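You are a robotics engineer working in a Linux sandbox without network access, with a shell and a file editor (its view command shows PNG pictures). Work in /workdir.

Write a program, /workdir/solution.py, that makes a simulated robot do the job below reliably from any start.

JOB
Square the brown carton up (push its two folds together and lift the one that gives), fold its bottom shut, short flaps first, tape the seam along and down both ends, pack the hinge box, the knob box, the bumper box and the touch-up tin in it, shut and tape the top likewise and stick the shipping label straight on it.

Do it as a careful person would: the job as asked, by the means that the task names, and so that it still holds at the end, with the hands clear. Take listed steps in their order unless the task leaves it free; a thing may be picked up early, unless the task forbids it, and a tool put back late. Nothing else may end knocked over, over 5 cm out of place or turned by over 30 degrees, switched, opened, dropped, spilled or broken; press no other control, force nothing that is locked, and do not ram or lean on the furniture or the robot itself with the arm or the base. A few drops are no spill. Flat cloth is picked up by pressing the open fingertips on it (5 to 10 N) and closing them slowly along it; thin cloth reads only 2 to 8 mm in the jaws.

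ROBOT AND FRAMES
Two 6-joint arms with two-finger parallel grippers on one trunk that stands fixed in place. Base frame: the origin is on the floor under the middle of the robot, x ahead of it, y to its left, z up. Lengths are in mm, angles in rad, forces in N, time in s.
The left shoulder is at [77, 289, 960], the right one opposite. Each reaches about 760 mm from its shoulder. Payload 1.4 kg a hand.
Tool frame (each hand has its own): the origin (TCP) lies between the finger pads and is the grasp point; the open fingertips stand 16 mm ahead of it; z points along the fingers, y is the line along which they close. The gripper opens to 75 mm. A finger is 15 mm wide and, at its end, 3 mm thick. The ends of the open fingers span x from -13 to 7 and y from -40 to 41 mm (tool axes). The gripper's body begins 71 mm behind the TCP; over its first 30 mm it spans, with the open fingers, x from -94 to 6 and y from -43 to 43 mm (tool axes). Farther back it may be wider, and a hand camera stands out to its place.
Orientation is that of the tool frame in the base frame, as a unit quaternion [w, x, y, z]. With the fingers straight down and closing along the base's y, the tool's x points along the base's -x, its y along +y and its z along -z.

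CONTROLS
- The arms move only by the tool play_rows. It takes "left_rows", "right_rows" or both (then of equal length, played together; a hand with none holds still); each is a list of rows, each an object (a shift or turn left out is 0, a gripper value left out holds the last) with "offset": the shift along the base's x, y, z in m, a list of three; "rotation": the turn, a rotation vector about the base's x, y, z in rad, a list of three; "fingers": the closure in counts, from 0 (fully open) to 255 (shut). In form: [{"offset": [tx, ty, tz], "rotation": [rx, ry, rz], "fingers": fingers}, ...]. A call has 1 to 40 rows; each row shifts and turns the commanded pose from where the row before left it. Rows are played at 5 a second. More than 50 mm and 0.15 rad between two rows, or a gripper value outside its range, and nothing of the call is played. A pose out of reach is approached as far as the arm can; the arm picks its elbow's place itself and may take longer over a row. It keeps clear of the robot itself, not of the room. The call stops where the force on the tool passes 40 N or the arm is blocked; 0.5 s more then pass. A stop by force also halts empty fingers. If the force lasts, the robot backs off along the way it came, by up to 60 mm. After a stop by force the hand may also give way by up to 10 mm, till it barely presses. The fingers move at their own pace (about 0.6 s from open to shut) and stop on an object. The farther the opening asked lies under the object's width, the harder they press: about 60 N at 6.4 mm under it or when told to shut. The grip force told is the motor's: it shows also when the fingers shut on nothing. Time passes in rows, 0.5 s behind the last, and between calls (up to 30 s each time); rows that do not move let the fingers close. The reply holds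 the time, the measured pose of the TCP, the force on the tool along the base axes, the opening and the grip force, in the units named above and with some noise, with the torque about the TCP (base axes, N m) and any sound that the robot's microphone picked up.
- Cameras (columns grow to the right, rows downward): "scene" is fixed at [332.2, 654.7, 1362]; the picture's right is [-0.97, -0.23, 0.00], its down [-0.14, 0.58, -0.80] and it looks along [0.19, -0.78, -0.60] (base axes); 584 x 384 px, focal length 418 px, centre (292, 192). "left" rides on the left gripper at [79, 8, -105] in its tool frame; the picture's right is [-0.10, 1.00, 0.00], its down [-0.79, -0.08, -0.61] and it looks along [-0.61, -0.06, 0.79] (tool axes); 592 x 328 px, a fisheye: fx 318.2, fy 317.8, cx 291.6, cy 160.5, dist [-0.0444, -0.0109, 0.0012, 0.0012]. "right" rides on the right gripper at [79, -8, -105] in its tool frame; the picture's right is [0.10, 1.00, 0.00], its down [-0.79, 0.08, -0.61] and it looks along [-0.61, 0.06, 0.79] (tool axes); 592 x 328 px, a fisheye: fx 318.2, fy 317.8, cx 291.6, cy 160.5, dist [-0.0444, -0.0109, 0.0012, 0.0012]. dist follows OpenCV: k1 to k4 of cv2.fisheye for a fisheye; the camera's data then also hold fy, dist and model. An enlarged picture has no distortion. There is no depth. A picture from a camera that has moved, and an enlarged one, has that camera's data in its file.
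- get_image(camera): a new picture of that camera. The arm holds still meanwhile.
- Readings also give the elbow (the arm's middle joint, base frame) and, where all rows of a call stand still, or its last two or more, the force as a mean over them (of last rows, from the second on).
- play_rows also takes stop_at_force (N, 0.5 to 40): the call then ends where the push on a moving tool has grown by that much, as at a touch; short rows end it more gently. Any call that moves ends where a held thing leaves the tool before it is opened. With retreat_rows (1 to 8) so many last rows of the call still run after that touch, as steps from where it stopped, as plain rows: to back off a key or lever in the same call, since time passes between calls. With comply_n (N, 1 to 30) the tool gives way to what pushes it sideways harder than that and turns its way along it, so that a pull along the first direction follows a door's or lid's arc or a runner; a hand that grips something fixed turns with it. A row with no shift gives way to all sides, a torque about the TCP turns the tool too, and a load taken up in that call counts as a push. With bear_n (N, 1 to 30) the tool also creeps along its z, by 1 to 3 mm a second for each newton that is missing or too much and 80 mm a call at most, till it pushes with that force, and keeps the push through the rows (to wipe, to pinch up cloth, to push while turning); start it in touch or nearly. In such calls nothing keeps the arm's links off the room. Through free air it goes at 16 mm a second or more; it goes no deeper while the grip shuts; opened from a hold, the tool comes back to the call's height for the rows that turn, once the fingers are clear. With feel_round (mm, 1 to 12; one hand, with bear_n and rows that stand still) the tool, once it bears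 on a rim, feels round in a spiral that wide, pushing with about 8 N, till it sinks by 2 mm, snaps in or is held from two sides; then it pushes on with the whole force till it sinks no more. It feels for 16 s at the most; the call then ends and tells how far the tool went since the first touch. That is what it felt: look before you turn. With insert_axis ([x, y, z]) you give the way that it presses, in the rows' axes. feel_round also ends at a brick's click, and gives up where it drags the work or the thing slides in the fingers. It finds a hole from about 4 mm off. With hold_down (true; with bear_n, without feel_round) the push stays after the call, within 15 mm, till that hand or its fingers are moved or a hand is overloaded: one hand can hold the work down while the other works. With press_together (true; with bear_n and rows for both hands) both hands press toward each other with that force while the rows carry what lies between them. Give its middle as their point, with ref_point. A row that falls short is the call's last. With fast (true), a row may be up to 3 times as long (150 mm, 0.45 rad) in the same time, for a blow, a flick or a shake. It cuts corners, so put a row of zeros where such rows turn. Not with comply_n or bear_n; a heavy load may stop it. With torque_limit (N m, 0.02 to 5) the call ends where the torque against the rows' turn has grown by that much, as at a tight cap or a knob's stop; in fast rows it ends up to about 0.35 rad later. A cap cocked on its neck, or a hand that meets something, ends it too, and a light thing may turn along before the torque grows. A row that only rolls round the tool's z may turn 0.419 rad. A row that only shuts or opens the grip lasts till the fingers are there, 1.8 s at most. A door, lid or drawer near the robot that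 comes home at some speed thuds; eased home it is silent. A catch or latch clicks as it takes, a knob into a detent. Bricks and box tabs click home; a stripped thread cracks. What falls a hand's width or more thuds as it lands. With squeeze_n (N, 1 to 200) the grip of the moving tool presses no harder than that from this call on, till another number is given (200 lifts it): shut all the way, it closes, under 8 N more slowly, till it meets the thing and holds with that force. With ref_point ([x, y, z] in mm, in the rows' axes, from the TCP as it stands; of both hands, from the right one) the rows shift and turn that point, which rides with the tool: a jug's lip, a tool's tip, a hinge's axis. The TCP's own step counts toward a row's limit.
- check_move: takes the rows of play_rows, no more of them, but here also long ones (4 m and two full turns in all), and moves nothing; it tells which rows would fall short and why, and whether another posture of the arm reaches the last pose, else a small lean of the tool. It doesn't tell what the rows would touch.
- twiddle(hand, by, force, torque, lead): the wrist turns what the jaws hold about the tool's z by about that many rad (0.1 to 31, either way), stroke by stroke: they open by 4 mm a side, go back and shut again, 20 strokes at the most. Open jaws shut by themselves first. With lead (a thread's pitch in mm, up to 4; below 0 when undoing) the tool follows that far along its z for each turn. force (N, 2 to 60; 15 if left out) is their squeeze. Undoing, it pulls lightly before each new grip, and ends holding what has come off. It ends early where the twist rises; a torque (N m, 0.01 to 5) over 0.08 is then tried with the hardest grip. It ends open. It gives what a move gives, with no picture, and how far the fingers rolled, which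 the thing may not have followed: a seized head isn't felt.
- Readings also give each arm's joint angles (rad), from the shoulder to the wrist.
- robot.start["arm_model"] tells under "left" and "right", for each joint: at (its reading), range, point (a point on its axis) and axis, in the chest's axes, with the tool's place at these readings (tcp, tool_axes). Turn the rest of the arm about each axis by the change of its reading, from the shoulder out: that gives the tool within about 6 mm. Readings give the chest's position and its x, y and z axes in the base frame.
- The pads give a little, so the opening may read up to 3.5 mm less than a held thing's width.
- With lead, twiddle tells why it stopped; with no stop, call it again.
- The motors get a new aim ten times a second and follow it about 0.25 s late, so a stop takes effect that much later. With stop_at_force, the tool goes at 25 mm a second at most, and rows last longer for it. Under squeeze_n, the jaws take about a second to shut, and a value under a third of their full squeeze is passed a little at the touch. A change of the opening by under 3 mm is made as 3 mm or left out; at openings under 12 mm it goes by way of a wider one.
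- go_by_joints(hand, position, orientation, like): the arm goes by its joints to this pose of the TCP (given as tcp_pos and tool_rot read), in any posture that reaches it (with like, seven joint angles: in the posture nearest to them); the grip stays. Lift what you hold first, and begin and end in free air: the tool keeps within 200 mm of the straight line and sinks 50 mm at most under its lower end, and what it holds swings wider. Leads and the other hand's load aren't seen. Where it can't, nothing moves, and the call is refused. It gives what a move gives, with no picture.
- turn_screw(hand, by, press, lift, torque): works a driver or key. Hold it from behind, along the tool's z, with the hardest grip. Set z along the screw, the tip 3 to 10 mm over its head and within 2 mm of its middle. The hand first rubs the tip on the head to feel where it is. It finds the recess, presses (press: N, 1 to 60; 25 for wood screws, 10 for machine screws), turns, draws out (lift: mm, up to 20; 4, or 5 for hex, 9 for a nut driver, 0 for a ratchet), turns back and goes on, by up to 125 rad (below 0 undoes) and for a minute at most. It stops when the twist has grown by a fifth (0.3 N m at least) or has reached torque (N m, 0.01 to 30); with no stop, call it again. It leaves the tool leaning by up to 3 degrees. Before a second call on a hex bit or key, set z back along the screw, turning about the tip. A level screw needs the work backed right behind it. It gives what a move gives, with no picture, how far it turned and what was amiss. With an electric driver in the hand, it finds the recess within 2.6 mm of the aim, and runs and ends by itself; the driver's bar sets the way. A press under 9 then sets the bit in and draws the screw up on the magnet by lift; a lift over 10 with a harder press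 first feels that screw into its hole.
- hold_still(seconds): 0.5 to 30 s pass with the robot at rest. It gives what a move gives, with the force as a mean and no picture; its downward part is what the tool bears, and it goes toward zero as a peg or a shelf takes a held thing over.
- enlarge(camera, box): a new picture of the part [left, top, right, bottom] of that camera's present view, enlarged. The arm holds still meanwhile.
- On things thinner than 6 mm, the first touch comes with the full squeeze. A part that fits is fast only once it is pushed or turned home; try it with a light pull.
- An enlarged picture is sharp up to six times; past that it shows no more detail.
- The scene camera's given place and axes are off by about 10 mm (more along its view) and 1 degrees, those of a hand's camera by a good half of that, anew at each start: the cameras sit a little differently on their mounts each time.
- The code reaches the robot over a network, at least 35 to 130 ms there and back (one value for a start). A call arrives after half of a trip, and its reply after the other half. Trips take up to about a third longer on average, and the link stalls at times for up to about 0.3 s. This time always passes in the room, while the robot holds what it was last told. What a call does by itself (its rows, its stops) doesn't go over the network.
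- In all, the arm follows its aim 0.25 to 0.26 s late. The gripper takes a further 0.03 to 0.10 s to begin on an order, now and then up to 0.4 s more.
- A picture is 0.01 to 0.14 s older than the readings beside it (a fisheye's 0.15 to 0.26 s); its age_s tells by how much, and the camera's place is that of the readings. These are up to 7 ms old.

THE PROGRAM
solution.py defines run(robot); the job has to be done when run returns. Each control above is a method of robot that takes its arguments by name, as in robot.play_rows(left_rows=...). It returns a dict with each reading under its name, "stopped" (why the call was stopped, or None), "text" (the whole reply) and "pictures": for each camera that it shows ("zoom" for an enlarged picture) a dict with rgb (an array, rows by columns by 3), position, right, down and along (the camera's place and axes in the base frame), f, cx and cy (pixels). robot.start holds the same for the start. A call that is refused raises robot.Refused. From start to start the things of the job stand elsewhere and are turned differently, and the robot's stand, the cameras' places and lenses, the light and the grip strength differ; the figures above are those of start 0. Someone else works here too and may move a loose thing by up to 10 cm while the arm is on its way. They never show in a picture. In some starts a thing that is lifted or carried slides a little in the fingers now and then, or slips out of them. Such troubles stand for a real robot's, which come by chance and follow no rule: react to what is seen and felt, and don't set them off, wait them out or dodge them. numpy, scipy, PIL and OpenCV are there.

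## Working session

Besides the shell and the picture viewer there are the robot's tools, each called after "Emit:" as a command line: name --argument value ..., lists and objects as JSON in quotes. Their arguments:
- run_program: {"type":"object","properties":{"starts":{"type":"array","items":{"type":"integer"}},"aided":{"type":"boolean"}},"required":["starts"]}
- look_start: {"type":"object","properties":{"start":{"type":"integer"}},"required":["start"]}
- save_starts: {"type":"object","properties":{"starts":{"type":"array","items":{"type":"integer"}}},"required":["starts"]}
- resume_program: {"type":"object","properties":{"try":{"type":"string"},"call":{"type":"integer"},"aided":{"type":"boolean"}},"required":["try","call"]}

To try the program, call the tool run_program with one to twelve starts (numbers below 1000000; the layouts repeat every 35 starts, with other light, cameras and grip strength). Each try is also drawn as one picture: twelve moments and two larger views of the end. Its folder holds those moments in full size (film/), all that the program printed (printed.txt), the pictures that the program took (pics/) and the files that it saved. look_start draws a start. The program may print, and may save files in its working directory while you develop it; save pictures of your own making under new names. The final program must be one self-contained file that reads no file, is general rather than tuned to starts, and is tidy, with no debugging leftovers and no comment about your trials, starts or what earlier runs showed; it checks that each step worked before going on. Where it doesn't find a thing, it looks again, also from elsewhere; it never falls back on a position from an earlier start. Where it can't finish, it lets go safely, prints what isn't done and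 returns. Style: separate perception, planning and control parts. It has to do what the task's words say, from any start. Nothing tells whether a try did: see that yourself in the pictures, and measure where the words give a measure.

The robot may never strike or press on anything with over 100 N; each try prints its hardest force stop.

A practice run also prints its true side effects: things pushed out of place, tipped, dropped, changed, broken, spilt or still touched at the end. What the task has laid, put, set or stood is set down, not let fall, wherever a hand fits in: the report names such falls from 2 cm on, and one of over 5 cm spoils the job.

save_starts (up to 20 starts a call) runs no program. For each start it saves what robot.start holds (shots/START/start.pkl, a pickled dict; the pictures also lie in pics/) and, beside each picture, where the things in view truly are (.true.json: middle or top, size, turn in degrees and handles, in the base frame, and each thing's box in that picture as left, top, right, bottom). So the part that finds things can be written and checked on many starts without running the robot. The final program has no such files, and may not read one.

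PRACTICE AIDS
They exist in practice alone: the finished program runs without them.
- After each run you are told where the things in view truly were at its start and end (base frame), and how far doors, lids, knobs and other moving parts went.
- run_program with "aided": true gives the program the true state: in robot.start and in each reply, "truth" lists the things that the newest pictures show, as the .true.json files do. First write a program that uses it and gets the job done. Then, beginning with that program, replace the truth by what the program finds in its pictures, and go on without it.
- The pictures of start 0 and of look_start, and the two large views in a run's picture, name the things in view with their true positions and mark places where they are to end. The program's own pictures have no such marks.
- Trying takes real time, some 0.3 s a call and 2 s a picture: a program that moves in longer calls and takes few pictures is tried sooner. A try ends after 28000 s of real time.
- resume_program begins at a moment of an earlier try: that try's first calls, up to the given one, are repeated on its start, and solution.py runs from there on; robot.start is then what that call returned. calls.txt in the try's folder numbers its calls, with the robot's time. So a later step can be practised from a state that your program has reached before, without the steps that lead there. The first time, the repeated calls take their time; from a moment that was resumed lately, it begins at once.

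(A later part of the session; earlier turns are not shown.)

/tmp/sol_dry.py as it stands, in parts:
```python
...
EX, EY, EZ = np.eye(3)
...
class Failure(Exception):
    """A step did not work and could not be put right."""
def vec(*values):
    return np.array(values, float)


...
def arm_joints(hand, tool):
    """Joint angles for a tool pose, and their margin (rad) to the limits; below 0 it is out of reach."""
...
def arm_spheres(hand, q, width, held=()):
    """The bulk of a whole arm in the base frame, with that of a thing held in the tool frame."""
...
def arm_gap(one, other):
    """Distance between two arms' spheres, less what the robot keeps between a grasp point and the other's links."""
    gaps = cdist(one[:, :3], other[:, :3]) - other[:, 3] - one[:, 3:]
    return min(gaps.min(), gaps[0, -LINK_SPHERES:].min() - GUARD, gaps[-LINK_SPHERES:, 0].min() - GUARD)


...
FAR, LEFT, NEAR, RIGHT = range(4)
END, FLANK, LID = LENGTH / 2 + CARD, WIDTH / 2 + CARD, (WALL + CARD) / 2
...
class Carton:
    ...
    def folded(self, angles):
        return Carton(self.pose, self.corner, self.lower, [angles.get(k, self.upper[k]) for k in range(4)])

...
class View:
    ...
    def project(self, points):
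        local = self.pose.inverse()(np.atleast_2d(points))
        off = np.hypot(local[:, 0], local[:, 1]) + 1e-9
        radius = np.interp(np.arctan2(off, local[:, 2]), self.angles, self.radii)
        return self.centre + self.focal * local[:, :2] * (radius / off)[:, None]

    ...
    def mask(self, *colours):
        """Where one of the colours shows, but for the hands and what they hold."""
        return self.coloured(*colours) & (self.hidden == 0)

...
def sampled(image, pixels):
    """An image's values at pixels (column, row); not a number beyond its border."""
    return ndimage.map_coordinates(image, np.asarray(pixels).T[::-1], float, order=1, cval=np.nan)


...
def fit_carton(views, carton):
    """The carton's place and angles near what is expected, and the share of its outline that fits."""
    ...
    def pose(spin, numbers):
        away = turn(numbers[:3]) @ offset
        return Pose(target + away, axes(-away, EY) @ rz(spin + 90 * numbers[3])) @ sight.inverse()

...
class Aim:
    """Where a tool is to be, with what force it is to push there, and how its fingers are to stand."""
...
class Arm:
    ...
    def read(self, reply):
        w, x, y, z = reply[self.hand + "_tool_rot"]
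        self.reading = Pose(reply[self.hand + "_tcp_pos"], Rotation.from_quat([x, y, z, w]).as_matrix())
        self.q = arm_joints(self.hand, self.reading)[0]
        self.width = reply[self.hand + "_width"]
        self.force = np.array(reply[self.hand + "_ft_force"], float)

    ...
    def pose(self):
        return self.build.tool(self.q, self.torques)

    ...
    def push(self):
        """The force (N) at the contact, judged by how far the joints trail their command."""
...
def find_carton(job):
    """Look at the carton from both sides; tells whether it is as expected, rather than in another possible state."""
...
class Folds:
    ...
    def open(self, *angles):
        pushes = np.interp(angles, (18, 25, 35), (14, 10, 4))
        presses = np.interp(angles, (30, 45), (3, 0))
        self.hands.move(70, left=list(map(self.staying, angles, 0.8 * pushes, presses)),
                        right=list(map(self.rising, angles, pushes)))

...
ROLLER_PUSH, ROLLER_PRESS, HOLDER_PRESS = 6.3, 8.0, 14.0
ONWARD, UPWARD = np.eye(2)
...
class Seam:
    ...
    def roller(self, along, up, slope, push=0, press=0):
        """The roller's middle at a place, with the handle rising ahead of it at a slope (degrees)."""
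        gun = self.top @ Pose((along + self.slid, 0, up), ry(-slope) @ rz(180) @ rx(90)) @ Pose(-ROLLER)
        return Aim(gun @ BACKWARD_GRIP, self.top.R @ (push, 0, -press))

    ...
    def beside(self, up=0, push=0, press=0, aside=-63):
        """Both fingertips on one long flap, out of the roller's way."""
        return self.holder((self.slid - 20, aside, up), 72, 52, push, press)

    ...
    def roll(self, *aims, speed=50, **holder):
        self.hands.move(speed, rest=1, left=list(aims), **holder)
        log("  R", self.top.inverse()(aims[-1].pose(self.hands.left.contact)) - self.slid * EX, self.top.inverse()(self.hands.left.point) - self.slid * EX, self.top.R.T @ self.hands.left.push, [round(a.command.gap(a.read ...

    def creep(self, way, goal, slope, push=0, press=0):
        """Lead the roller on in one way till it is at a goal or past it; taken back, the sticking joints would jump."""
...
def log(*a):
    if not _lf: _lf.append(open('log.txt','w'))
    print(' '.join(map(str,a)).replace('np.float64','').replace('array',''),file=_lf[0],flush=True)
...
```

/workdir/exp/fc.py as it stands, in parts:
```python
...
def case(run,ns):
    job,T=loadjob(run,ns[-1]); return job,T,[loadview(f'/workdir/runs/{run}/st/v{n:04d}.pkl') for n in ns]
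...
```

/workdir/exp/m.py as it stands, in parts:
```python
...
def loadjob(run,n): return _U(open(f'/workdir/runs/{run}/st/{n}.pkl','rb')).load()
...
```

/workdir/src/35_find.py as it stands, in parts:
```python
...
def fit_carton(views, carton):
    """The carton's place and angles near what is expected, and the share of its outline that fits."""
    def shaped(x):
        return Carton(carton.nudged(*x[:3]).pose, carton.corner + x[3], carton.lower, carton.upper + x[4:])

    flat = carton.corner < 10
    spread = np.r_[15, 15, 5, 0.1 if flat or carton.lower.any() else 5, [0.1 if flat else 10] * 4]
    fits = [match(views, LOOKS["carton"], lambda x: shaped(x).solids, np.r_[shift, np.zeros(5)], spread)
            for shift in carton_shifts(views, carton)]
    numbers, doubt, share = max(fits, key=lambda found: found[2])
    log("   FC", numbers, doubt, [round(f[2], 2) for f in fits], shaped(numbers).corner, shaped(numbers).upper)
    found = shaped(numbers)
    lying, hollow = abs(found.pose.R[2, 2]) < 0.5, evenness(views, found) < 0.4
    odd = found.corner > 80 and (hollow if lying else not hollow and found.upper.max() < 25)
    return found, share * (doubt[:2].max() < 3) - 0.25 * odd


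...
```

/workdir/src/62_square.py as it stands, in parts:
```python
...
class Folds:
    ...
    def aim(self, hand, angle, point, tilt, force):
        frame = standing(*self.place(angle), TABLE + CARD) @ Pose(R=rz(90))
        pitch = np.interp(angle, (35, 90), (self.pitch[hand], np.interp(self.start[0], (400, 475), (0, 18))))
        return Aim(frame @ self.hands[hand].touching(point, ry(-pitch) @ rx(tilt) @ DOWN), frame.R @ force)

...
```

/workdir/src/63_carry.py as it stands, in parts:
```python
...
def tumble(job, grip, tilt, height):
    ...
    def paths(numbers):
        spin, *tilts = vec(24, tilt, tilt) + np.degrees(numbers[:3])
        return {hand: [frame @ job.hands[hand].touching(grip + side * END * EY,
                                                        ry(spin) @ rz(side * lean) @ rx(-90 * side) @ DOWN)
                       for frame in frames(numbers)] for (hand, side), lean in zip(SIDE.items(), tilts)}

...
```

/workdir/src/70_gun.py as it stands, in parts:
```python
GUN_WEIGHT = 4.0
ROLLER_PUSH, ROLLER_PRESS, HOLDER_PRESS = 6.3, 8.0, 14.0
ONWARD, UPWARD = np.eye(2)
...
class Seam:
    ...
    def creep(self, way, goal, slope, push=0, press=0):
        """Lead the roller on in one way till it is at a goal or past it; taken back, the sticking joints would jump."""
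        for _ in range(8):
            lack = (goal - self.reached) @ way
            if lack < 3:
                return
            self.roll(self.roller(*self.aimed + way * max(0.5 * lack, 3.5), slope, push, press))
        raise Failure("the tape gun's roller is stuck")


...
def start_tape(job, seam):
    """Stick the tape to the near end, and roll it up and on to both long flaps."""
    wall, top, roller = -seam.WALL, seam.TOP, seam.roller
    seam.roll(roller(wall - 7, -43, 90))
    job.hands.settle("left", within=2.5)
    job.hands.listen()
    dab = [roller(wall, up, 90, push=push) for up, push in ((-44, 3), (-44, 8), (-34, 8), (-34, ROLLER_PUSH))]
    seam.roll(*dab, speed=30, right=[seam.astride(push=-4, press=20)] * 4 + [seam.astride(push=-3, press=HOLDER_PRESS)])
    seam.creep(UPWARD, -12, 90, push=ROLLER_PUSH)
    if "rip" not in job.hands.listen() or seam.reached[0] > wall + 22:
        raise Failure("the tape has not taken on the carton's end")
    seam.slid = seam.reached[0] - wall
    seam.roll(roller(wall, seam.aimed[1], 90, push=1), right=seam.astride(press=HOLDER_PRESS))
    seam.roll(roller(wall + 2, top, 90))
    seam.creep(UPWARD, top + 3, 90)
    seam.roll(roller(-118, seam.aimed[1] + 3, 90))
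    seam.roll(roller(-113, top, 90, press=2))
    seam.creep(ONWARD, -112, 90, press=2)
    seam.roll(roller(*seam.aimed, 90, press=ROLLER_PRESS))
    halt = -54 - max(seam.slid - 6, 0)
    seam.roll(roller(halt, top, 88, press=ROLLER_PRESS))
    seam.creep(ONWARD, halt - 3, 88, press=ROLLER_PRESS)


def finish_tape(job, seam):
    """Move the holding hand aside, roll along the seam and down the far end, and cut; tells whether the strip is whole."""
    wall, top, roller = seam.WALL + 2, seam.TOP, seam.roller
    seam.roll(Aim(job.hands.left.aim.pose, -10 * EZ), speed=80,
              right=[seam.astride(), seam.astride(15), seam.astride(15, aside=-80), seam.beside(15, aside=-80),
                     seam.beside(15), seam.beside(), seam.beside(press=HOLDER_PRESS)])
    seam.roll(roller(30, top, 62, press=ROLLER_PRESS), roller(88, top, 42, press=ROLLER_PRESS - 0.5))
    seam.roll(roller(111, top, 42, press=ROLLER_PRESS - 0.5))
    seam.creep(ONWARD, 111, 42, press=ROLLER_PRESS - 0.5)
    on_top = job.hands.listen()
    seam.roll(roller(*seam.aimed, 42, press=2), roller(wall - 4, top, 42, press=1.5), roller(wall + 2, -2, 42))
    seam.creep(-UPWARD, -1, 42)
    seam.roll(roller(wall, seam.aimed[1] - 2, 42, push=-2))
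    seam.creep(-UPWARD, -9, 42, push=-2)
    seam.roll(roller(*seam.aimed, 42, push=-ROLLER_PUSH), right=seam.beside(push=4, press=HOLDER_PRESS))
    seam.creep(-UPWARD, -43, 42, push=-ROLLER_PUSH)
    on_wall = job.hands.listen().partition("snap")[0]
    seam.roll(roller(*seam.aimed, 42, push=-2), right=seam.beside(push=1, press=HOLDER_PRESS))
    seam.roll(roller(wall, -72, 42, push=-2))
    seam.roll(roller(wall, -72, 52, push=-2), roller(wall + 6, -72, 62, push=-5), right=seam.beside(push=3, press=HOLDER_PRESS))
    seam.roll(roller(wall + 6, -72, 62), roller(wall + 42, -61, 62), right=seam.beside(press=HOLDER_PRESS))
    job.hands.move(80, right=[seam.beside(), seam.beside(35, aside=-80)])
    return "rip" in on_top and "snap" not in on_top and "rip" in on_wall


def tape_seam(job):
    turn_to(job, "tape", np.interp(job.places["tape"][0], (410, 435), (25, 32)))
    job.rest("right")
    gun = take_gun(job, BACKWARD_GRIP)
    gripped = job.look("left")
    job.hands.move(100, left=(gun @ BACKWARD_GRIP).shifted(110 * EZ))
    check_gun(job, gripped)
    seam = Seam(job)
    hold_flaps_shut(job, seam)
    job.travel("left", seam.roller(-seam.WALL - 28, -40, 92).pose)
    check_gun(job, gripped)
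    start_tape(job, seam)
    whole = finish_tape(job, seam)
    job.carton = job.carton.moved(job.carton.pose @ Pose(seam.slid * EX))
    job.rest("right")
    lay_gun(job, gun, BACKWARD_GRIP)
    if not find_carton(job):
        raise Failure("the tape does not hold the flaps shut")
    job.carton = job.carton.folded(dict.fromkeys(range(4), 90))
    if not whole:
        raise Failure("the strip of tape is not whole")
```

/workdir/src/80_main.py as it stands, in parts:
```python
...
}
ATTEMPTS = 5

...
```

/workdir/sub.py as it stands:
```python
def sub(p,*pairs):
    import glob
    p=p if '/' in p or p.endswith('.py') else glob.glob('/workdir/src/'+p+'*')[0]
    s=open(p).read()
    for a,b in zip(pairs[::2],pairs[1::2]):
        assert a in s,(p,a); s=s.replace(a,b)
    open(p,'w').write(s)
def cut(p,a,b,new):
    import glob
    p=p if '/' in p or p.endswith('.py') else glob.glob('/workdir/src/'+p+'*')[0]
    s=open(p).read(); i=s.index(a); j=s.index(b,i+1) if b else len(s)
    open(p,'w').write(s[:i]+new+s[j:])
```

```bash
cd /workdir; cat > exp/tb.py <<'E'
import sys,re
for run in sys.argv[1:]:
    L=[l for l in open(f'/workdir/runs/{run}/log.txt') if l[0]=='#']; out=''
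    def f(l):
        g=[[float(x) for x in s.split()] for s in re.findall(r'\[([^\]]*)\]',l)]; return g
    for i,l in enumerate(L[:-4]):
        w=float(l.split(' w ')[1].split()[0])
        if l.split()[2]=='l' and 52<w<56 and L[i+1].split()[0]==l.split()[0] and f(L[i+1])[3][1]>4 and f(L[i+2])[0][2]!=f(l)[0][2] and abs(f(L[i+2])[0][1]-f(L[i+3])[0][1])<255:
            a,b,c,d=map(f,L[i:i+4])
            out+=f" | {l.split()[0]} sq{b[1][1]-a[1][1]:.0f}>{d[1][1]-c[1][1]:.0f} P{-a[3][1]:.1f},{b[3][1]:.1f}>{-c[3][1]:.1f},{d[3][1]:.1f} z{c[1][2]:.0f},{d[1][2]:.0f}"
    print(run[-3:],out)
E
python3 exp/tb.py $(cd runs; ls -d 074_*)
```

```text
101  | #267 sq-1>-1 P7.5,6.1>7.5,4.4 z-8,-0 | #474 sq-3>-2 P8.6,6.3>7.2,5.5 z-5,-6 | #492 sq-2>-1 P9.5,6.3>7.4,5.0 z-13,-5
t70  | #229 sq-2>-1 P6.9,6.7>6.0,6.0 z-2,-10 | #451 sq-4>-2 P6.7,8.5>6.4,5.8 z-6,-11 | #470 sq-3>-2 P7.6,7.9>6.6,6.8 z-4,-7
t71  | #212 sq-1>-0 P7.0,6.9>6.0,5.9 z-8,-6 | #433 sq-2>-0 P5.8,7.3>4.8,6.3 z3,-6 | #452 sq-1>-0 P5.4,7.5>4.6,7.1 z4,-6
t72  | #204 sq-2>-1 P7.1,6.9>6.3,6.1 z-1,-8 | #459 sq-4>-2 P7.5,8.2>6.2,7.0 z-8,-6 | #478 sq-3>-3 P7.1,7.4>6.9,7.0 z-5,-7
t85  | #194 sq-2>-2 P8.1,7.9>7.4,7.0 z-5,-5 | #418 sq-3>-2 P7.6,6.2>5.8,6.2 z-4,-6 | #437 sq-2>-1 P6.6,5.5>5.2,5.1 z-8,1
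t88  | #283 sq2>2 P6.2,6.1>5.7,5.7 z-6,-6 | #490 sq0>1 P6.6,5.7>6.0,5.4 z-5,-6 | #509 sq0>1 P5.6,5.6>5.8,4.6 z-4,-2
t91  | #323 sq-4>-3 P8.2,7.7>7.3,6.2 z-8,-6 | #548 sq-6>-4 P10.1,6.1>7.6,7.1 z-8,-5 | #566 sq-6>-3 P10.4,6.8>7.6,6.5 z-10,-5
t94  | #259 sq-0>-0 P6.5,6.3>5.5,6.3 z-5,-5 | #481 sq-2>-1 P6.5,6.4>5.9,7.0 z-6,-3 | #499 sq-1>-1 P6.3,6.8>5.8,6.3 z-5,-5
t95  | #286 sq-2>-1 P7.4,7.2>6.4,8.1 z-10,-3 | #613 sq-3>-2 P8.7,9.5>7.5,8.1 z-8,-9 | #631 sq-3>-2 P9.7,9.9>7.4,8.6 z-7,-9
t96  | #196 sq-1>-2 P6.9,7.2>6.3,7.1 z-7,-4 | #560 sq-2>-2 P8.6,7.6>7.4,6.6 z-5,-7 | #579 sq-4>-3 P11.5,8.0>7.8,6.5 z-12,-0
t98  | #232 sq-0>1 P6.4,5.5>6.1,5.0 z1,-4 | #482 sq-1>0 P6.7,5.6>5.8,5.5 z4,-12 | #501 sq-2>-2 P6.1,6.3>6.3,6.2 z4,-1
t99  | #224 sq-5>19 P7.8,7.5>4.7,0.4 z-4,5 | #256 sq-5>10 P8.1,6.3>6.3,2.9 z1,-0 | #285 sq-5>-5 P8.1,6.6>6.8,6.9 z-3,-12 | #776 sq-6>-5 P11.2,7.6>9.5,6.5 z-7,-10 | #795 sq-6>-5 P12.3,8.4>7.9,7.4 z-9,-12
```

```bash
cd /workdir; W=260 ./lg 074_start99 213 304 'LEAN'; W=150 ./lg 074_start99 213 224 '^#'; sed -n 1,22p src/20_things.py
```

```text
 LEAN [-1.9 -1.9 19.4 -2.2 -0.1] [1 1 1 1 1 1 1 1 1 1 1 1 1 1]
 LEAN [3.1 0.5 15.4 -8.9 1.7] [1. 1. 1. 1. 1. 1. 1. 0.9 1. 1. 1. 1. 0.9 1.]
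 LEAN [-0.8 -1.6 -4. 3.6 -4.7 -1. -2.4 -1.3 -0.1 -3.1 -4.4 5.] [1. 1. 1. 1. 1. 1. 0.8 0.3 -0. 1. 1. 1. 1. 1. 1. 0.8 0.3 -0.]
#214 t387.1 l aim [428.2 131.4 853.7] err [-3.1 0.3 -4.8] [-0.3 1.7 0.1] P [0.4 -0.4 0.5] w 53.8 g 9
#215 t390.2 r aim [429.2 -171.9 853.7] err [-1.5 2.6 -1.8] [-0. 1. 0.2] P [-0.8 -1.6 0.7] w 0.0 g 9
#220 t394.4 l aim [428.3 113.4 853.7] err [-4. 0.1 -4.3] [-0.3 1.3 -0.3] P [0.6 -0.5 0.4] w 53.8 g 7
#220 t394.4 r aim [429.1 -153.9 853.7] err [-0.4 1.9 -0.8] [0. 0.8 0.2] P [-0.8 -1.5 0.5] w 0.0 g 9
#222 t396.6 l aim [428.3 113.4 853.7] err [-1.8 0.6 -4.2] [0.1 0.8 0.3] P [0.6 -0.6 0.7] w 53.8 g 19
#223 t397.6 l aim [428.3 113.4 853.7] err [0.3 -0.6 -2.9] [-0. 0.7 0.4] P [0.3 -0.1 0.9] w 53.8 g 17
#224 t399.3 l aim [428.3 103.4 853.7] err [2.8 2.1 -1.3] [0. -0.1 0.9] P [0.4 -7.8 0.6] w 53.8 g 17
#224 t399.3 r aim [429.1 -143.9 853.7] err [1.6 -2.8 -0.7] [-0.2 0.3 -0.7] P [-0.1 7.5 -0.1] w 0.0 g 26
# ----------------------------------------------------------------------------
# Models of the things
# ----------------------------------------------------------------------------

TABLE = 740.0
LENGTH, WIDTH, WALL, FLAP, CARD = 240.0, 170.0, 101.4, 86.0, 3.7
SLOT = 3.5
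FLAT = 2.1
FAR, LEFT, NEAR, RIGHT = range(4)
END, FLANK, LID = LENGTH / 2 + CARD, WIDTH / 2 + CARD, (WALL + CARD) / 2
ON_FLAPS, ON_WALL, ON_BOTTOM = TABLE + WALL / 2 + FLAP, TABLE + FLANK, TABLE + LID
FLOOR = TABLE + 2 * CARD
ROLL, ROLLER, ROLLER_RADIUS = vec(37.5, 9.3, 1.7), vec(141, -50, 0), 12.0
LEAFLET, LEAFLET_LEAN, CLUTTER_HEIGHT = (100, 420, 297), 27.0, 45.0
LABEL, FEEDER = (114, 76, 0.5), (118, 120, 75)
GOODS = {"hinge box": (85, 52, 45), "knob box": (75, 52, 50), "bumper box": (70, 45, 28), "touch-up tin": (54, 54, 36)}


def block(pose, size):
    """A box as a solid: its middle, followed by the half edges that span it."""
    return np.vstack([pose.p, (pose.R * np.asarray(size) / 2).T])
```

```bash
cd /workdir; for d in runs/074_*; do echo -n "${d: -3} "; grep LEAN $d/log.txt | sed 's/  */ /g; s/\[ /[/g; s/ \]/]/g' | awk -F'[][]' '{n=split($2,a," "); if(n==5){m=9; k=split($4,b," "); for(i=1;i<=k;i++) if(b[i]+0<m) m=b[i]+0; printf "[%s] e%s ", $2, m}}'; echo; done; echo; for d in runs/074_*; do echo -n "${d: -3} "; grep -B12 'FOLD {1' $d/log.txt >/dev/null; grep LEAN $d/log.txt | sed 's/  */ /g; s/\[ /[/g; s/ \]/]/g' | awk -F'[][]' '{k=split($4,b," "); if(k==18) printf "%s,%s,%s  ", b[7],b[8],b[9]}'; echo; done
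```

```text
101 [-3.6 0.3 -0.2 -12.5 -5.2] e1 [0. 0. 0. 0. -4.1] e1 [3.2 -0.3 -3.4 -7.9 -1.8] e1 
t70 [0. 0. 0. 0. -12.] e1 [5.1 0. 0. 0. -2.9] e1 [3. 7.6 0.1 -4.5 -11.9] e1 
t71 [0.6 2.4 -1.2 -5.6 -17.] e1 [4.7 0.6 4.3 -1.9 -10.4] e1 [3.8 -1.1 -3. -4.1 -5.4] e0.9 
t72 [-2.1 4. -6.4 -1.8 -15.9] e1 [2.6 4.5 -6. 0. -7.6] e1 [1.8 1.7 -3.6 -6. -1.1] e0.9 
t85 [-3.1 3.4 2.8 -2.9 -12.5] e1 [0. 0. 0. 5.3 -10.2] e1 [2.4 8.5 -0.6 -10. -2.1] e0.9 
t88 [-6.2 2.4 -6.6 -5.7 -8.1] e1 [0. 0. 0. 0. -14.4] e1 [0. 8.1 2.1 -10.6 0.] e1 
t91 [-1.9 1. 1. -10.7 -9.4] e1 [0. -0.1 -1.7 0. -4.] e1 [2.3 0.8 -3.4 0.1 -2.] e0.9 
t94 [-4.3 2.4 0.7 -11.5 -5.4] e1 [0.7 -1.1 3.2 6. -4.7] e1 [1.5 1.4 -2.2 -5. -2.4] e1 
t95 [-0.2 2. -4.1 -4.3 -7.8] e0.9 [0. 0.5 -1.6 -2.2 -5.6] e1 [5.3 7.9 -4. -4.2 -1.4] e0.8 
t96 [1.6 -7.2 4.7 0. -3.] e1 [5.4 2.6 -4.9 -6.9 10.6] e1 [5.8 4.1 15.7 -5. -9.1] e0.6 
t98 [-8.5 1.7 2.3 -9.9 -7.4] e1 [-8.9 1.6 -4.5 5.8 0.5] e1 [-5.3 7.1 5. -10.3 -1.6] e1 
t99 [-0.5 0.3 18.5 -0. 6.] e1 [-1.9 -1.9 19.4 -2.2 -0.1] e1 [3.1 0.5 15.4 -8.9 1.7] e0.9 [-3.1 -3.3 4.5 -10.6 0.1] e1 [3.4 1.6 12.4 -1.9 18.1] e0.8 

101 0.8,0.3,-0.  0.7,0.3,-0.  
t70 0.9,0.3,-0.  0.6,0.1,-0.1  
t71 0.8,0.3,-0.  0.8,0.3,-0.  
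t72 0.8,0.3,-0.  0.7,0.2,-0.1  
t85 0.8,0.3,-0.  0.9,0.3,-0.  
t88 0.8,0.3,-0.1  0.7,0.2,-0.  
t91 0.8,0.3,-0.  0.7,0.3,-0.  
t94 0.8,0.3,-0.  0.7,0.3,-0.  
t95 0.8,0.3,-0.  0.6,0.1,-0.1  
t96 0.6,-0.,-0.1  0.4,-0.1,-0.2  
t98 0.8,0.3,-0.  0.7,0.2,-0.  
t99 0.8,0.3,-0.  0.7,0.3,-0.  0.7,0.2,-0.1  
```

```bash
cd /workdir; cat > /tmp/c.py <<'E'
exec(open('/workdir/exp/m.py').read())
import os,re
for run in sorted(d for d in os.listdir('runs') if d.startswith('074')):
    n=0; out=''
    for l in open(f'runs/{run}/log.txt'):
        if l[0]=='#': n=int(l.split()[0][1:])
        if 'FOLD {1' in l:
            job,T=loadjob(run,n); h=job.hands
            def sp(a,pose): return arm_spheres(a.hand,arm_joints(a.hand,pose)[0],0)
            A,B=sp(h.left,h.left.reading),sp(h.right,h.right.reading)
            g=cdist(A[:,:3],B[:,:3])-B[:,3]-A[:,3:]; i,j=np.unravel_index(g.argmin(),g.shape)
            out+=f" | #{n} gap {g.min():.0f} ({i},{j} of {len(A)}) guard {g[0,-13:].min():.0f} {g[-13:,0].min():.0f} tcp {np.linalg.norm(A[0,:3]-B[0,:3]):.0f} cmd {arm_gap(sp(h.left,h.left.command),sp(h.right,h.right.command)):.0f} at {job.carton.pose.p[:2].round()} {job.carton.pose.yaw:.0f}"
    print(run[-3:],out)
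E
python3 /tmp/c.py
```

```text
101  | #286 gap 47 (41,41 of 58) guard 272 276 tcp 203 cmd 71 at [389.  44.] 90 | #664 gap 39 (41,44 of 58) guard 276 254 tcp 194 cmd 66 at [414.  30.] 115
t70  | #269 gap 48 (41,41 of 58) guard 274 272 tcp 201 cmd 71 at [413.  41.] 91 | #703 gap 54 (41,41 of 58) guard 275 272 tcp 204 cmd 79 at [416.  29.] 114
t71  | #250 gap 66 (41,41 of 58) guard 284 269 tcp 196 cmd 87 at [412.  53.] 91 | #674 gap 66 (41,41 of 58) guard 282 271 tcp 201 cmd 89 at [415.  27.] 112
t72  | #247 gap 64 (41,41 of 58) guard 276 279 tcp 206 cmd 87 at [414.  55.] 89 | #645 gap 37 (41,41 of 58) guard 280 250 tcp 203 cmd 65 at [416.  30.] 115
t85  | #232 gap 62 (41,41 of 58) guard 277 279 tcp 208 cmd 83 at [416.  54.] 90 | #610 gap 62 (41,41 of 58) guard 280 271 tcp 203 cmd 90 at [416.  30.] 115
t88  | #302 gap 58 (41,41 of 58) guard 275 277 tcp 202 cmd 81 at [422.  35.] 91 | #681 gap 35 (41,44 of 58) guard 275 255 tcp 196 cmd 62 at [413.  30.] 114
t91  | #361 gap 55 (41,41 of 58) guard 271 276 tcp 196 cmd 83 at [412.  54.] 90 | #751 gap 62 (41,44 of 58) guard 275 279 tcp 203 cmd 88 at [408.  25.] 112
t94  | #297 gap 55 (41,41 of 58) guard 273 272 tcp 194 cmd 78 at [416.  55.] 90 | #665 gap 54 (41,41 of 58) guard 279 266 tcp 200 cmd 77 at [416.  32.] 114
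t95  | #305 gap 51 (41,41 of 58) guard 273 277 tcp 202 cmd 73 at [393.  37.] 90 | #842 gap 50 (41,41 of 58) guard 276 264 tcp 195 cmd 71 at [403.  25.] 114
t96  | #214 gap 66 (41,41 of 58) guard 269 286 tcp 195 cmd 85 at [389. -23.] 90 | #764 gap 74 (41,40 of 58) guard 279 279 tcp 194 cmd 97 at [389. -13.] 112
t98  | #251 gap 62 (41,41 of 58) guard 276 278 tcp 207 cmd 89 at [462.   9.] 91 | #677 gap 56 (41,41 of 58) guard 282 263 tcp 205 cmd 81 at [459.  -0.] 114
t99  | #304 gap 45 (41,41 of 58) guard 273 269 tcp 192 cmd 68 at [396.   1.] 91 | #337 gap 48 (41,41 of 58) guard 273 270 tcp 192 cmd 72 at [405.  -3.] 91 | #962 gap 59 (41,41 of 58) guard 279 263 tcp 191 cmd 83 at [413.  -3.] 115
```

```bash
cd /workdir; for d in runs/074_*; do grep '^  R ' $d/log.txt | awk -F'[][]' -v d=${d: -3} '{split($8,g,","); if(g[1]+0>a)a=g[1]+0; if(g[2]+0>b)b=g[2]+0} END{printf "%s L%d R%d | ", d,a,b}'; done; echo; W=120 ./lg 074_start98 800 850 '^  R |TEXT'; cat > /tmp/d.py <<'E'
import sys
sys.argv=sys.argv[:1]
exec(open('/workdir/exp/fc.py').read())
def tape_grid(views, carton, ys=(-6,6)):
    points = carton.pose(np.array(list(itertools.product(np.linspace(-110, 110, 23), ys, [LID]))))
    votes = [[sampled(view.mask(*colours), view.project(points)) > 0.5 for colours in (("tape",), ("tape", "card"))] for view in views]
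    return np.array(votes)
for run in sorted(d for d in os.listdir('runs') if d.startswith('074')):
    ns=sorted(int(f[-8:-4]) for f in glob.glob(f'/workdir/runs/{run}/st/v*.pkl')); n=0; armed=False; out=''
    for l in open(f'/workdir/runs/{run}/log.txt'):
        if l[0]=='#': n=int(l.split()[0][1:])
        if l.startswith('  R '): armed=True
        if ' FC ' in l and armed:
            armed=False; i=next(i for i,m in enumerate(ns) if m>n); job,T,vs=case(run,ns[i-1:i+1])
            c=fit_carton(vs,job.carton)[0] if job.possible else job.carton
            v=tape_grid(vs,c); t,s=v.any(0).sum(1)
            ys=np.arange(-40,41,2); w=tape_grid(vs,c,ys)[1,0].reshape(23,-1)
            out+=f" | {t}/{s} L{v[0,0].sum()}/{v[0,1].sum()} R{v[1,0].sum()}/{v[1,1].sum()} y"+','.join(f"{ys[w[k]].mean():.0f}" if w[k].any() else '-' for k in (1,11,21))
    print(run[-3:],out)
E
python3 /tmp/d.py
```

```text
101 L53 R91 | t70 L46 R91 | t71 L53 R94 | t72 L49 R92 | t85 L53 R99 | t88 L54 R94 | t91 L53 R91 | t94 L49 R95 | t95 L53 R96 | t96 L49 R94 | t98 L51 R91 | t99 L107 R93 | 
 R [-142.7 -0. -43.] [-140.8 0.9 -50.1] [-2.3 15.8 15.7] [31, 78]
 TEXT 812 heard: rip
 R [-135.7 -0. -34.] [-132.7 -2.7 -30.8] [5.9 -1.6 -3.3] [49, 89]
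 R [-135.7 -0. -24.6] [-132.7 -2.7 -21.7] [5.8 -1.3 -3.1] [50, 89]
 TEXT 814 heard: rip
 R [-135.7 -0. -19.7] [-132.4 -2.2 -15.5] [6.3 -3.8 -5.5] [49, 89]
 R [-135.7 0. -16.2] [-132.5 -1. -12.8] [6.3 -4. -5.7] [49, 89]
 R [-135.7 0. -16.2] [-132.9 -1.3 -12.3] [-0.2 2.3 1.] [30, 76]
 R [-133.7 0. 12.] [-134.1 -1.6 15.8] [0.5 -4.5 -6.1] [29, 76]
 R [-118. 0. 15.] [-115.3 -1.2 17.1] [-1.7 6.3 5.7] [30, 76]
 TEXT 819 heard: rip
 R [-113. -0. 12.] [-110. 2.2 11.4] [-1.3 4.2 2.9] [19, 76]
 R [-113. 0. 12.] [-108.7 -0.1 13.] [-1.7 6.1 -1.7] [38, 76]
 TEXT 821 heard: rip
 R [-54. 0. 12.] [-65.9 -3.3 11.6] [0.3 7.4 -2.] [25, 76]
 R [-49.6 -0. 12.] [-63. -2.9 11.7] [0.5 6.7 -2.7] [25, 76]
 R [-46.1 -0. 12.] [-58.8 -2.2 11.8] [0.6 6.1 -3.3] [25, 76]
 R [-46.1 -0. 12.] [-58. -2.5 12.3] [0.5 6.1 -5.4] [43, 76]
 TEXT 825 heard: rip, rip, rip, rip
 R [88. -0. 12.] [87. -0.6 7.3] [0.4 1.1 -5.4] [12, 76]
 TEXT 826 heard: rip
 R [111. -0. 12.] [110.5 -1. 7.3] [0.4 1. -5.3] [13, 76]
 R [139.7 -0. -2.] [143.6 -1.5 0.9] [-0.3 0.2 0.9] [19, 76]
 R [137.7 0. -4.] [127.9 3.5 4.6] [-2.4 -1.5 -3.3] [11, 76]
 R [137.7 0. -10.8] [127.5 2.5 5.7] [-1.5 -0.4 -1.4] [13, 76]
 R [137.7 0. -18.2] [129.1 0.1 4.7] [-1.8 -0.1 -2.8] [19, 76]
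 R [137.7 0. -25.] [136.6 -3. -6.9] [-2.2 0.4 -2.2] [19, 76]
 TEXT 832 heard: rip
 R [137.7 0. -25.] [137.7 -0.6 -17.9] [-6.3 0.2 -0.5] [39, 62]
 TEXT 833 heard: rip
 R [137.7 0. -37.6] [137.2 -0.1 -28.1] [-6.3 0. -0.5] [41, 62]
 R [137.7 0. -45.1] [137. -0.6 -36.2] [-4.5 0.1 1.4] [32, 62]
 TEXT 835 heard: rip
 R [137.7 0. -48.6] [136.9 -0.6 -45.5] [-4.2 0.4 2.3] [34, 62]
 R [137.7 0. -48.6] [135.4 -1.5 -44.7] [-1.5 0.7 0.3] [12, 73]
 R [137.7 0. -72.] [135.2 -1.1 -66.6] [-1.5 0.5 0.1] [13, 73]
 TEXT 838 heard: snap
 R [143.7 0. -72.] [141.5 -4.2 -54.8] [-4.5 1.5 -3.8] [28, 65]
 R [179.7 -0. -61.] [183.6 -2.9 -53.5] [-0.1 0.7 0.4] [14, 77]
101  | 46/46 L46/46 R46/46 y2,1,-2 | 46/46 L46/46 R46/46 y2,1,1
t70  | 46/46 L46/46 R46/46 y2,1,0 | 46/46 L46/46 R46/46 y2,2,1
t71  | 46/46 L46/46 R46/46 y2,1,-1 | 46/46 L46/46 R46/46 y0,1,0
t72  | 46/46 L46/46 R45/46 y2,1,-1 | 46/46 L46/46 R46/46 y3,2,0
t85  | 46/46 L45/45 R46/46 y2,1,0 | 46/46 L46/46 R46/46 y2,3,3
t88  | 46/46 L46/46 R44/46 y5,2,0 | 46/46 L46/46 R46/46 y2,2,3
t91  | 46/46 L46/46 R46/46 y-2,-2,-1 | 46/46 L46/46 R44/46 y-2,0,2
t94  | 46/46 L46/46 R42/46 y-,2,-2 | 46/46 L46/46 R44/46 y3,3,1
t95  | 46/46 L46/46 R46/46 y4,1,0 | 46/46 L46/46 R46/46 y4,2,-1
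t96  | 46/46 L46/46 R46/46 y4,3,3 | 46/46 L45/45 R46/46 y4,3,4 | 46/46 L46/46 R46/46 y2,2,1
t98  | 46/46 L46/46 R44/46 y6,5,6 | 46/46 L46/46 R46/46 y2,2,1
t99  | 42/46 L42/46 R42/46 y-2,-2,- | 44/46 L42/46 R42/46 y-2,-2,-0 | 44/46 L42/46 R42/46 y-1,-1,2 | 46/46 L46/46 R46/46 y-2,-3,-2 | 46/46 L46/46 R46/46 y-1,-1,-1
```

```bash
cd /workdir; cat > /tmp/e.py <<'E'
exec(open('/workdir/exp/m.py').read())
import os,re
for run in sorted(d for d in os.listdir('runs') if d.startswith('074')):
    n=0
    for l in open(f'runs/{run}/log.txt'):
        if l[0]=='#': n=int(l.split()[0][1:])
        if l.startswith('  R [-142.7'):
            job,T=loadjob(run,n); a=job.hands.left
            if run[-2:] in('98','96','85','99'): print(run[-3:],n,'q',a.q,'dq',arm_joints('left',a.command)[0]-a.q,'F',a.force,'P',a.push.round())
E
python3 /tmp/e.py
```

```text
t85 324 q [ 0.95 -0.44  2.54 -0.48  1.4   0.05] dq [-0.01  0.   -0.02 -0.13 -0.02  0.02] F [-1.9  1.  -2. ] P [ 1. -2. -1.]
t85 698 q [ 0.98 -0.17  2.76 -0.98  1.42  0.05] dq [-0.01 -0.02 -0.01 -0.09 -0.01  0.01] F [ 0.3 -0.2 -1.9] P [-4.  7.  8.]
t96 304 q [ 1.1  -0.54  2.59 -0.51  1.56  0.08] dq [-0.01 -0.   -0.01 -0.12 -0.03  0.02] F [-1.8 -0.7  0.2] P [ 1. -2. -1.]
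t96 466 q [ 1.08 -0.55  2.6  -0.51  1.52  0.08] dq [-0.01  0.   -0.01 -0.12 -0.02  0.02] F [-1.7 -0.3 -0.4] P [ 0. -1. -0.]
t96 855 q [ 1.1  -0.35  2.87 -0.99  1.54  0.07] dq [-0.01  0.01 -0.01 -0.12 -0.04  0.03] F [-2.1  0.1  0.3] P [ 3. -6. -5.]
t98 384 q [ 0.92 -0.27  2.45 -0.52  1.48 -0.02] dq [-0.   -0.01 -0.   -0.11 -0.01  0.02] F [-1.7  0.3 -0.1] P [-1.  1.  3.]
t98 807 q [ 0.92 -0.08  2.71 -0.99  1.41 -0.02] dq [ 0.   -0.04 -0.01 -0.06 -0.    0.  ] F [ 1.2  0.8 -0.3] P [-9. 13. 16.]
t99 425 q [ 0.95 -0.39  2.52 -0.55  1.43  0.01] dq [ 0.01 -0.   -0.01 -0.12 -0.01  0.03] F [-1.  -0.1 -1.1] P [-1.  0.  2.]
t99 525 q [ 0.95 -0.41  2.53 -0.54  1.41  0.02] dq [ 0.01  0.   -0.03 -0.12 -0.    0.02] F [-3.1  1.7 -1.6] P [ 0. -1.  0.]
t99 602 q [ 0.94 -0.41  2.53 -0.53  1.4   0.02] dq [ 0.01 -0.   -0.03 -0.13 -0.    0.02] F [-3.6  1.8 -3. ] P [ 0. -1.  1.]
t99 679 q [ 0.94 -0.42  2.54 -0.53  1.41  0.02] dq [ 0.    0.   -0.03 -0.13 -0.01  0.02] F [-1.9  2.1 -3.4] P [ 0. -1.  0.]
t99 1054 q [ 0.96 -0.19  2.78 -1.    1.42  0.02] dq [ 0.    0.01 -0.04 -0.14 -0.01  0.02] F [-4.2  4.1 -2.5] P [ 3. -5. -5.]
```

```bash
cd /workdir; grep -n 'find_carton(job)' src/*.py | grep -v '^\S*:\s*find_carton(job)$'; cat > /tmp/ed.py <<'E'
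from sub import *
sub('70','''ROLLER_PUSH, ROLLER_PRESS, HOLDER_PRESS = 6.3, 8.0, 14.0''','''NEAR_PUSH, FAR_PUSH, ROLLER_PRESS, HOLDER_PRESS = 6.5, -7.5, 10.0, 14.0''',
'''            if lack < 3:
                return
            self.roll(''','''            if lack < 3:
                return
            if (self.aimed - goal) @ way > 22:
                break
            self.roll(''',
'(-34, ROLLER_PUSH))','(-34, NEAR_PUSH))',
'seam.creep(UPWARD, -12, 90, push=ROLLER_PUSH)','seam.creep(UPWARD, -12, 90, push=NEAR_PUSH)',
'Aim(job.hands.left.aim.pose, -10 * EZ)','Aim(job.hands.left.aim.pose, -11 * EZ)',
'''roller(88, top, 42, press=ROLLER_PRESS - 0.5))
    seam.roll(roller(111, top, 42, press=ROLLER_PRESS - 0.5))
    seam.creep(ONWARD, 111, 42, press=ROLLER_PRESS - 0.5)''','''roller(86, top, 42, press=ROLLER_PRESS))
    ahead, level = np.clip(seam.reached - seam.aimed, (-5, -7), (18, 2))
    seam.roll(roller(111 - ahead, top, 42, press=ROLLER_PRESS))
    seam.creep(ONWARD, 111, 42, press=ROLLER_PRESS)''',
'''roller(wall + 2, -2, 42))
    seam.creep(-UPWARD, -1, 42)''','''roller(wall + 2, level - 3, 42))
    seam.creep(-UPWARD, level - 2, 42)''',
'''seam.creep(-UPWARD, -9, 42, push=-2)
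    seam.roll(roller(*seam.aimed, 42, push=-ROLLER_PUSH), right=seam.beside(push=4, press=HOLDER_PRESS))
    seam.creep(-UPWARD, -43, 42, push=-ROLLER_PUSH)''','''seam.creep(-UPWARD, level - 8, 42, push=-2)
    seam.roll(roller(*seam.aimed, 42, push=FAR_PUSH), right=seam.beside(push=4.5, press=17))
    seam.creep(-UPWARD, -43, 42, push=FAR_PUSH)''',
'''    if not find_carton(job):
        raise Failure("the tape does not hold the flaps shut")
    job.carton = job.carton.folded(dict.fromkeys(range(4), 90))
    if not whole:''','''    views = find_carton(job)
    covered = tape_share(views, job.carton)
    log("  TAPE", covered)
    if covered < 0.5 and min(job.carton.upper[[NEAR, FAR]]) < 75:
        raise Failure("the tape does not hold the flaps shut")
    job.carton = job.carton.folded(dict.fromkeys(range(4), 90))
    if not whole or covered < 0.9:''')
sub('35','''    return found, share * (doubt[:2].max() < 3) - 0.25 * odd
''','''    sealed = found.upper.min() > 75 and tape_share(views, found) > 0.7
    return found, share * (doubt[:2].max() < 3) - 0.25 * odd + 0.15 * sealed


def tape_share(views, carton):
    """What share of the carton's upper seam is seen to be covered with tape, on both its sides."""
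    points = carton.pose(np.array(list(itertools.product(np.linspace(-110, 110, 23), (-6, 6), [LID]))))
    taped, seen = (np.any([sampled(view.mask(*colours), view.project(points)) > 0.5 for view in views], axis=0)
                   for colours in (["tape"], ["tape", "card"]))
    return taped.sum() / max(seen.sum(), 30)
''')
sub('63','''        spin, *tilts = vec(24, tilt, tilt) + np.degrees(numbers[:3])''','''        spin, *tilts = np.minimum(vec(24, tilt, tilt) + np.degrees(numbers[:3]), (60, 36, 36))''')
sub('80','ATTEMPTS = 5','ATTEMPTS = 7')
E
PYTHONPATH=. python3 /tmp/ed.py; cat src/62_square.py
```

```text
src/60_job.py:163:def find_carton(job):
src/70_gun.py:204:    if not find_carton(job):
def pointing(hand, point):
    """Tool axes that lean away from the shoulder, the more the farther off a point is."""
    x, y, _ = point - SHOULDER * (1, -SIDE[hand], 1)
    return rz(np.degrees(np.arctan2(y, x))) @ ry(-np.interp(np.hypot(x, y), (400, 700), (10, 62))) @ DOWN


def slide_flat_carton(job):
    """Draw the flat carton to where it is opened, with a fingertip of each hand pressed on it."""
    hands, goal = job.hands, lying_carton(*job.places["flat"], -90).pose
    for _ in range(5):
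        if max(np.divide(job.carton.pose.gap(goal), (16, 0.1))) < 1:
            return
        route = flat_route(job)
        across = route[2].pose.R.T @ EY
        paths = {}
        for hand, side in SIDE.items():
            hands[hand].prepare((3, 0, TIP), 0)
            points = [carton.pose(105 * side * across) + 5 * EZ for carton in route]
            paths[hand] = [hands[hand].touching(point, pointing(hand, point)) for point in points]
        paths = job.leaned(paths, route)
        job.close_in(**{hand: path[0].shifted(30 * EZ) for hand, path in paths.items()})
        hands.move(60, **{hand: path[:1] + drawn(path, 5, 2.7) for hand, path in paths.items()})
        hands.move(60, **{hand: [path[-1], path[-1].shifted(35 * EZ)] for hand, path in paths.items()})
        job.carton, job.possible = route[-1], route[:1]
        find_carton(job)
    raise Failure("the flat carton does not slide into place")


class Folds:
    """Aims for the left hand at the fold that stays down and for the right hand at the one that rises."""

    def __init__(self, job):
        self.hands, self.yaw = job.hands, job.carton.pose.yaw - 180
        self.start = job.carton.panels[NEAR][0].p[:2]
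        self.slide = rz(self.yaw)[:2, 0] * (self.start[1] - job.places["turn"][1] + 10)
        job.hands.left.prepare((-1, -3, TIP), 0)
        job.hands.right.prepare((-1, 10, TIP), 14)
        self.pitch = dict.fromkeys(SIDE, 0)
        while self.pitch["right"] < 24 and self.room(job) < 12:
            self.pitch["right"] += 4
        log("  PITCH", self.pitch, self.room(job))

    def room(self, job):
        """How near the right arm comes to other things while it is down at its fold."""
        arm = self.hands.right
        return box_gaps(arm.spheres_at(arm.joints_for(self.rising(FLAT, aside=8).pose)), job.surroundings()).min()

    def place(self, angle):
        """The lower wall's x, y and yaw; it is slid toward the right hand while the carton opens."""
        return *self.start + self.slide * np.interp(angle, (55, 105), (0, 1)), self.yaw

    def aim(self, hand, angle, point, tilt, force):
        frame = standing(*self.place(angle), TABLE + CARD) @ Pose(R=rz(90))
        pitch = np.interp(angle, (35, 90), (self.pitch[hand], np.interp(self.start[0], (400, 475), (0, 18))))
        return Aim(frame @ self.hands[hand].touching(point, ry(-pitch) @ rx(tilt) @ DOWN), frame.R @ force)

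    def staying(self, angle, push=0, press=0, aside=0, up=0):
        tilt = np.interp(angle, (30, 60, 108), (25, 28, 52))
        height = 6 * sind(tilt) - CARD + up + np.interp(angle, (35, 55), (0, 10))
        return self.aim("left", angle, (0, LENGTH / 2 + aside, height), -tilt, (0, -push, -press))

    def rising(self, angle, push=0, press=0, aside=0, up=0):
        point = vec(0, -LENGTH / 2 - WIDTH * cosd(angle) - aside, WIDTH * sind(angle) + up)
        force = push * unit(LENGTH / 2 * EY - point) - press * EZ
        return self.aim("right", angle, point, np.interp(angle, (10, 90), (30, 12)), force)

    def open(self, *angles):
        pushes = np.interp(angles, (18, 25, 35), (14, 10, 4))
        presses = np.interp(angles, (30, 45), (3, 0))
        self.hands.move(70, left=list(map(self.staying, angles, 0.8 * pushes, presses)),
                        right=list(map(self.rising, angles, pushes)))

    @property
    def angle(self):
        """How far the carton is open, judged by the distance between the fingertips."""
        chord = np.linalg.norm(self.hands.left.point - self.hands.right.point)
        return np.degrees(np.arccos(min((chord ** 2 - LENGTH ** 2 - WIDTH ** 2) / (2 * LENGTH * WIDTH), 1)))


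def break_folds(hands, folds):
    """Lift one fold of the flat carton a little, and push till the walls give."""
    staying, rising = folds.staying, folds.rising
    hands.move(25, rest=1, left=staying(FLAT, aside=8, up=4), right=rising(FLAT, aside=8, up=4))
    hands.move(8, rest=2, left=staying(FLAT, press=2, aside=8), right=rising(FLAT, press=2, aside=8))
    hands.move(30, rest=2, left=staying(FLAT, 2, 2), right=rising(FLAT, 2, 1.5))
    hands.move(30, rest=2, left=staying(FLAT, 6, 4), right=rising(FLAT, 7, 1))
    for push in (7, 16):
        hands.move(30, rest=2, left=staying(7, 0.8 * push, 4), right=rising(7, push))
        log("  POP", push, folds.angle, hands.left.point - hands.right.point)
        probe()
    for angles in ((12,), (18,), (25, 35)):
        folds.open(*angles)
        log("  POP", angles, folds.angle, hands.left.point - hands.right.point)
        probe()
    if folds.angle < 22:
        hands.move(50, left=staying(FLAT, 3, 3), right=rising(FLAT, 3))
        raise Failure("the carton's folds do not give")


def open_carton(job):
    """Push the carton's two folds together, lift the one that gives, and press it over so that it stays square."""
    hands, folds, start = job.hands, Folds(job), job.carton.corner
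    staying, rising = folds.staying, folds.rising
    job.close_in(left=staying(start, aside=8, up=60).pose, right=rising(start, aside=8, up=60).pose)
    hands.move(100, left=staying(start, aside=8, up=12), right=rising(start, aside=8, up=12))
    hands.settle(*SIDE)
    if max(arm.pose.gap(arm.aim.pose)[0] for arm in hands.arms.values()) > 10:
        raise Failure("something is in the way beside the carton")
    job.possible = [lying_carton(*folds.place(angle), angle) for angle in (30, 60, 90)]
    if start < 10:
        break_folds(hands, folds)
    else:
        folds.open(start)
    for angles in ((35, 45, 55, 65), (75, 85, 95), (102, 108)):
        folds.open(*np.maximum(angles, start))
        log("  POP", angles, folds.angle, hands.left.point - hands.right.point)
        probe()
    hands.move(60, right=rising(110, 1, 6.5))
    hands.move(100, left=[staying(108, aside=50, up=40), staying(108, aside=120, up=160)])
    hands.move(60, right=[rising(angle, 1, 4.5) for angle in (120, 130, 138, 146)])
    hands.wait(7)
    probe()
    hands.move(80, right=[rising(135, 0, 3), rising(120, 0, 2), rising(105, 0, 1), rising(92), rising(90, aside=40, up=20)])
    job.possible = [job.carton, lying_carton(*folds.place(146), 60), lying_carton(*folds.place(146), 30)]
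    job.carton = lying_carton(*folds.place(146), 90)
    find_carton(job)


def square_up(job):
    if job.carton.corner < 10:
        slide_flat_carton(job)
    if job.carton.corner < 83:
        open_carton(job)
    if job.carton.corner < 83:
        raise Failure("the carton does not stay square")
```

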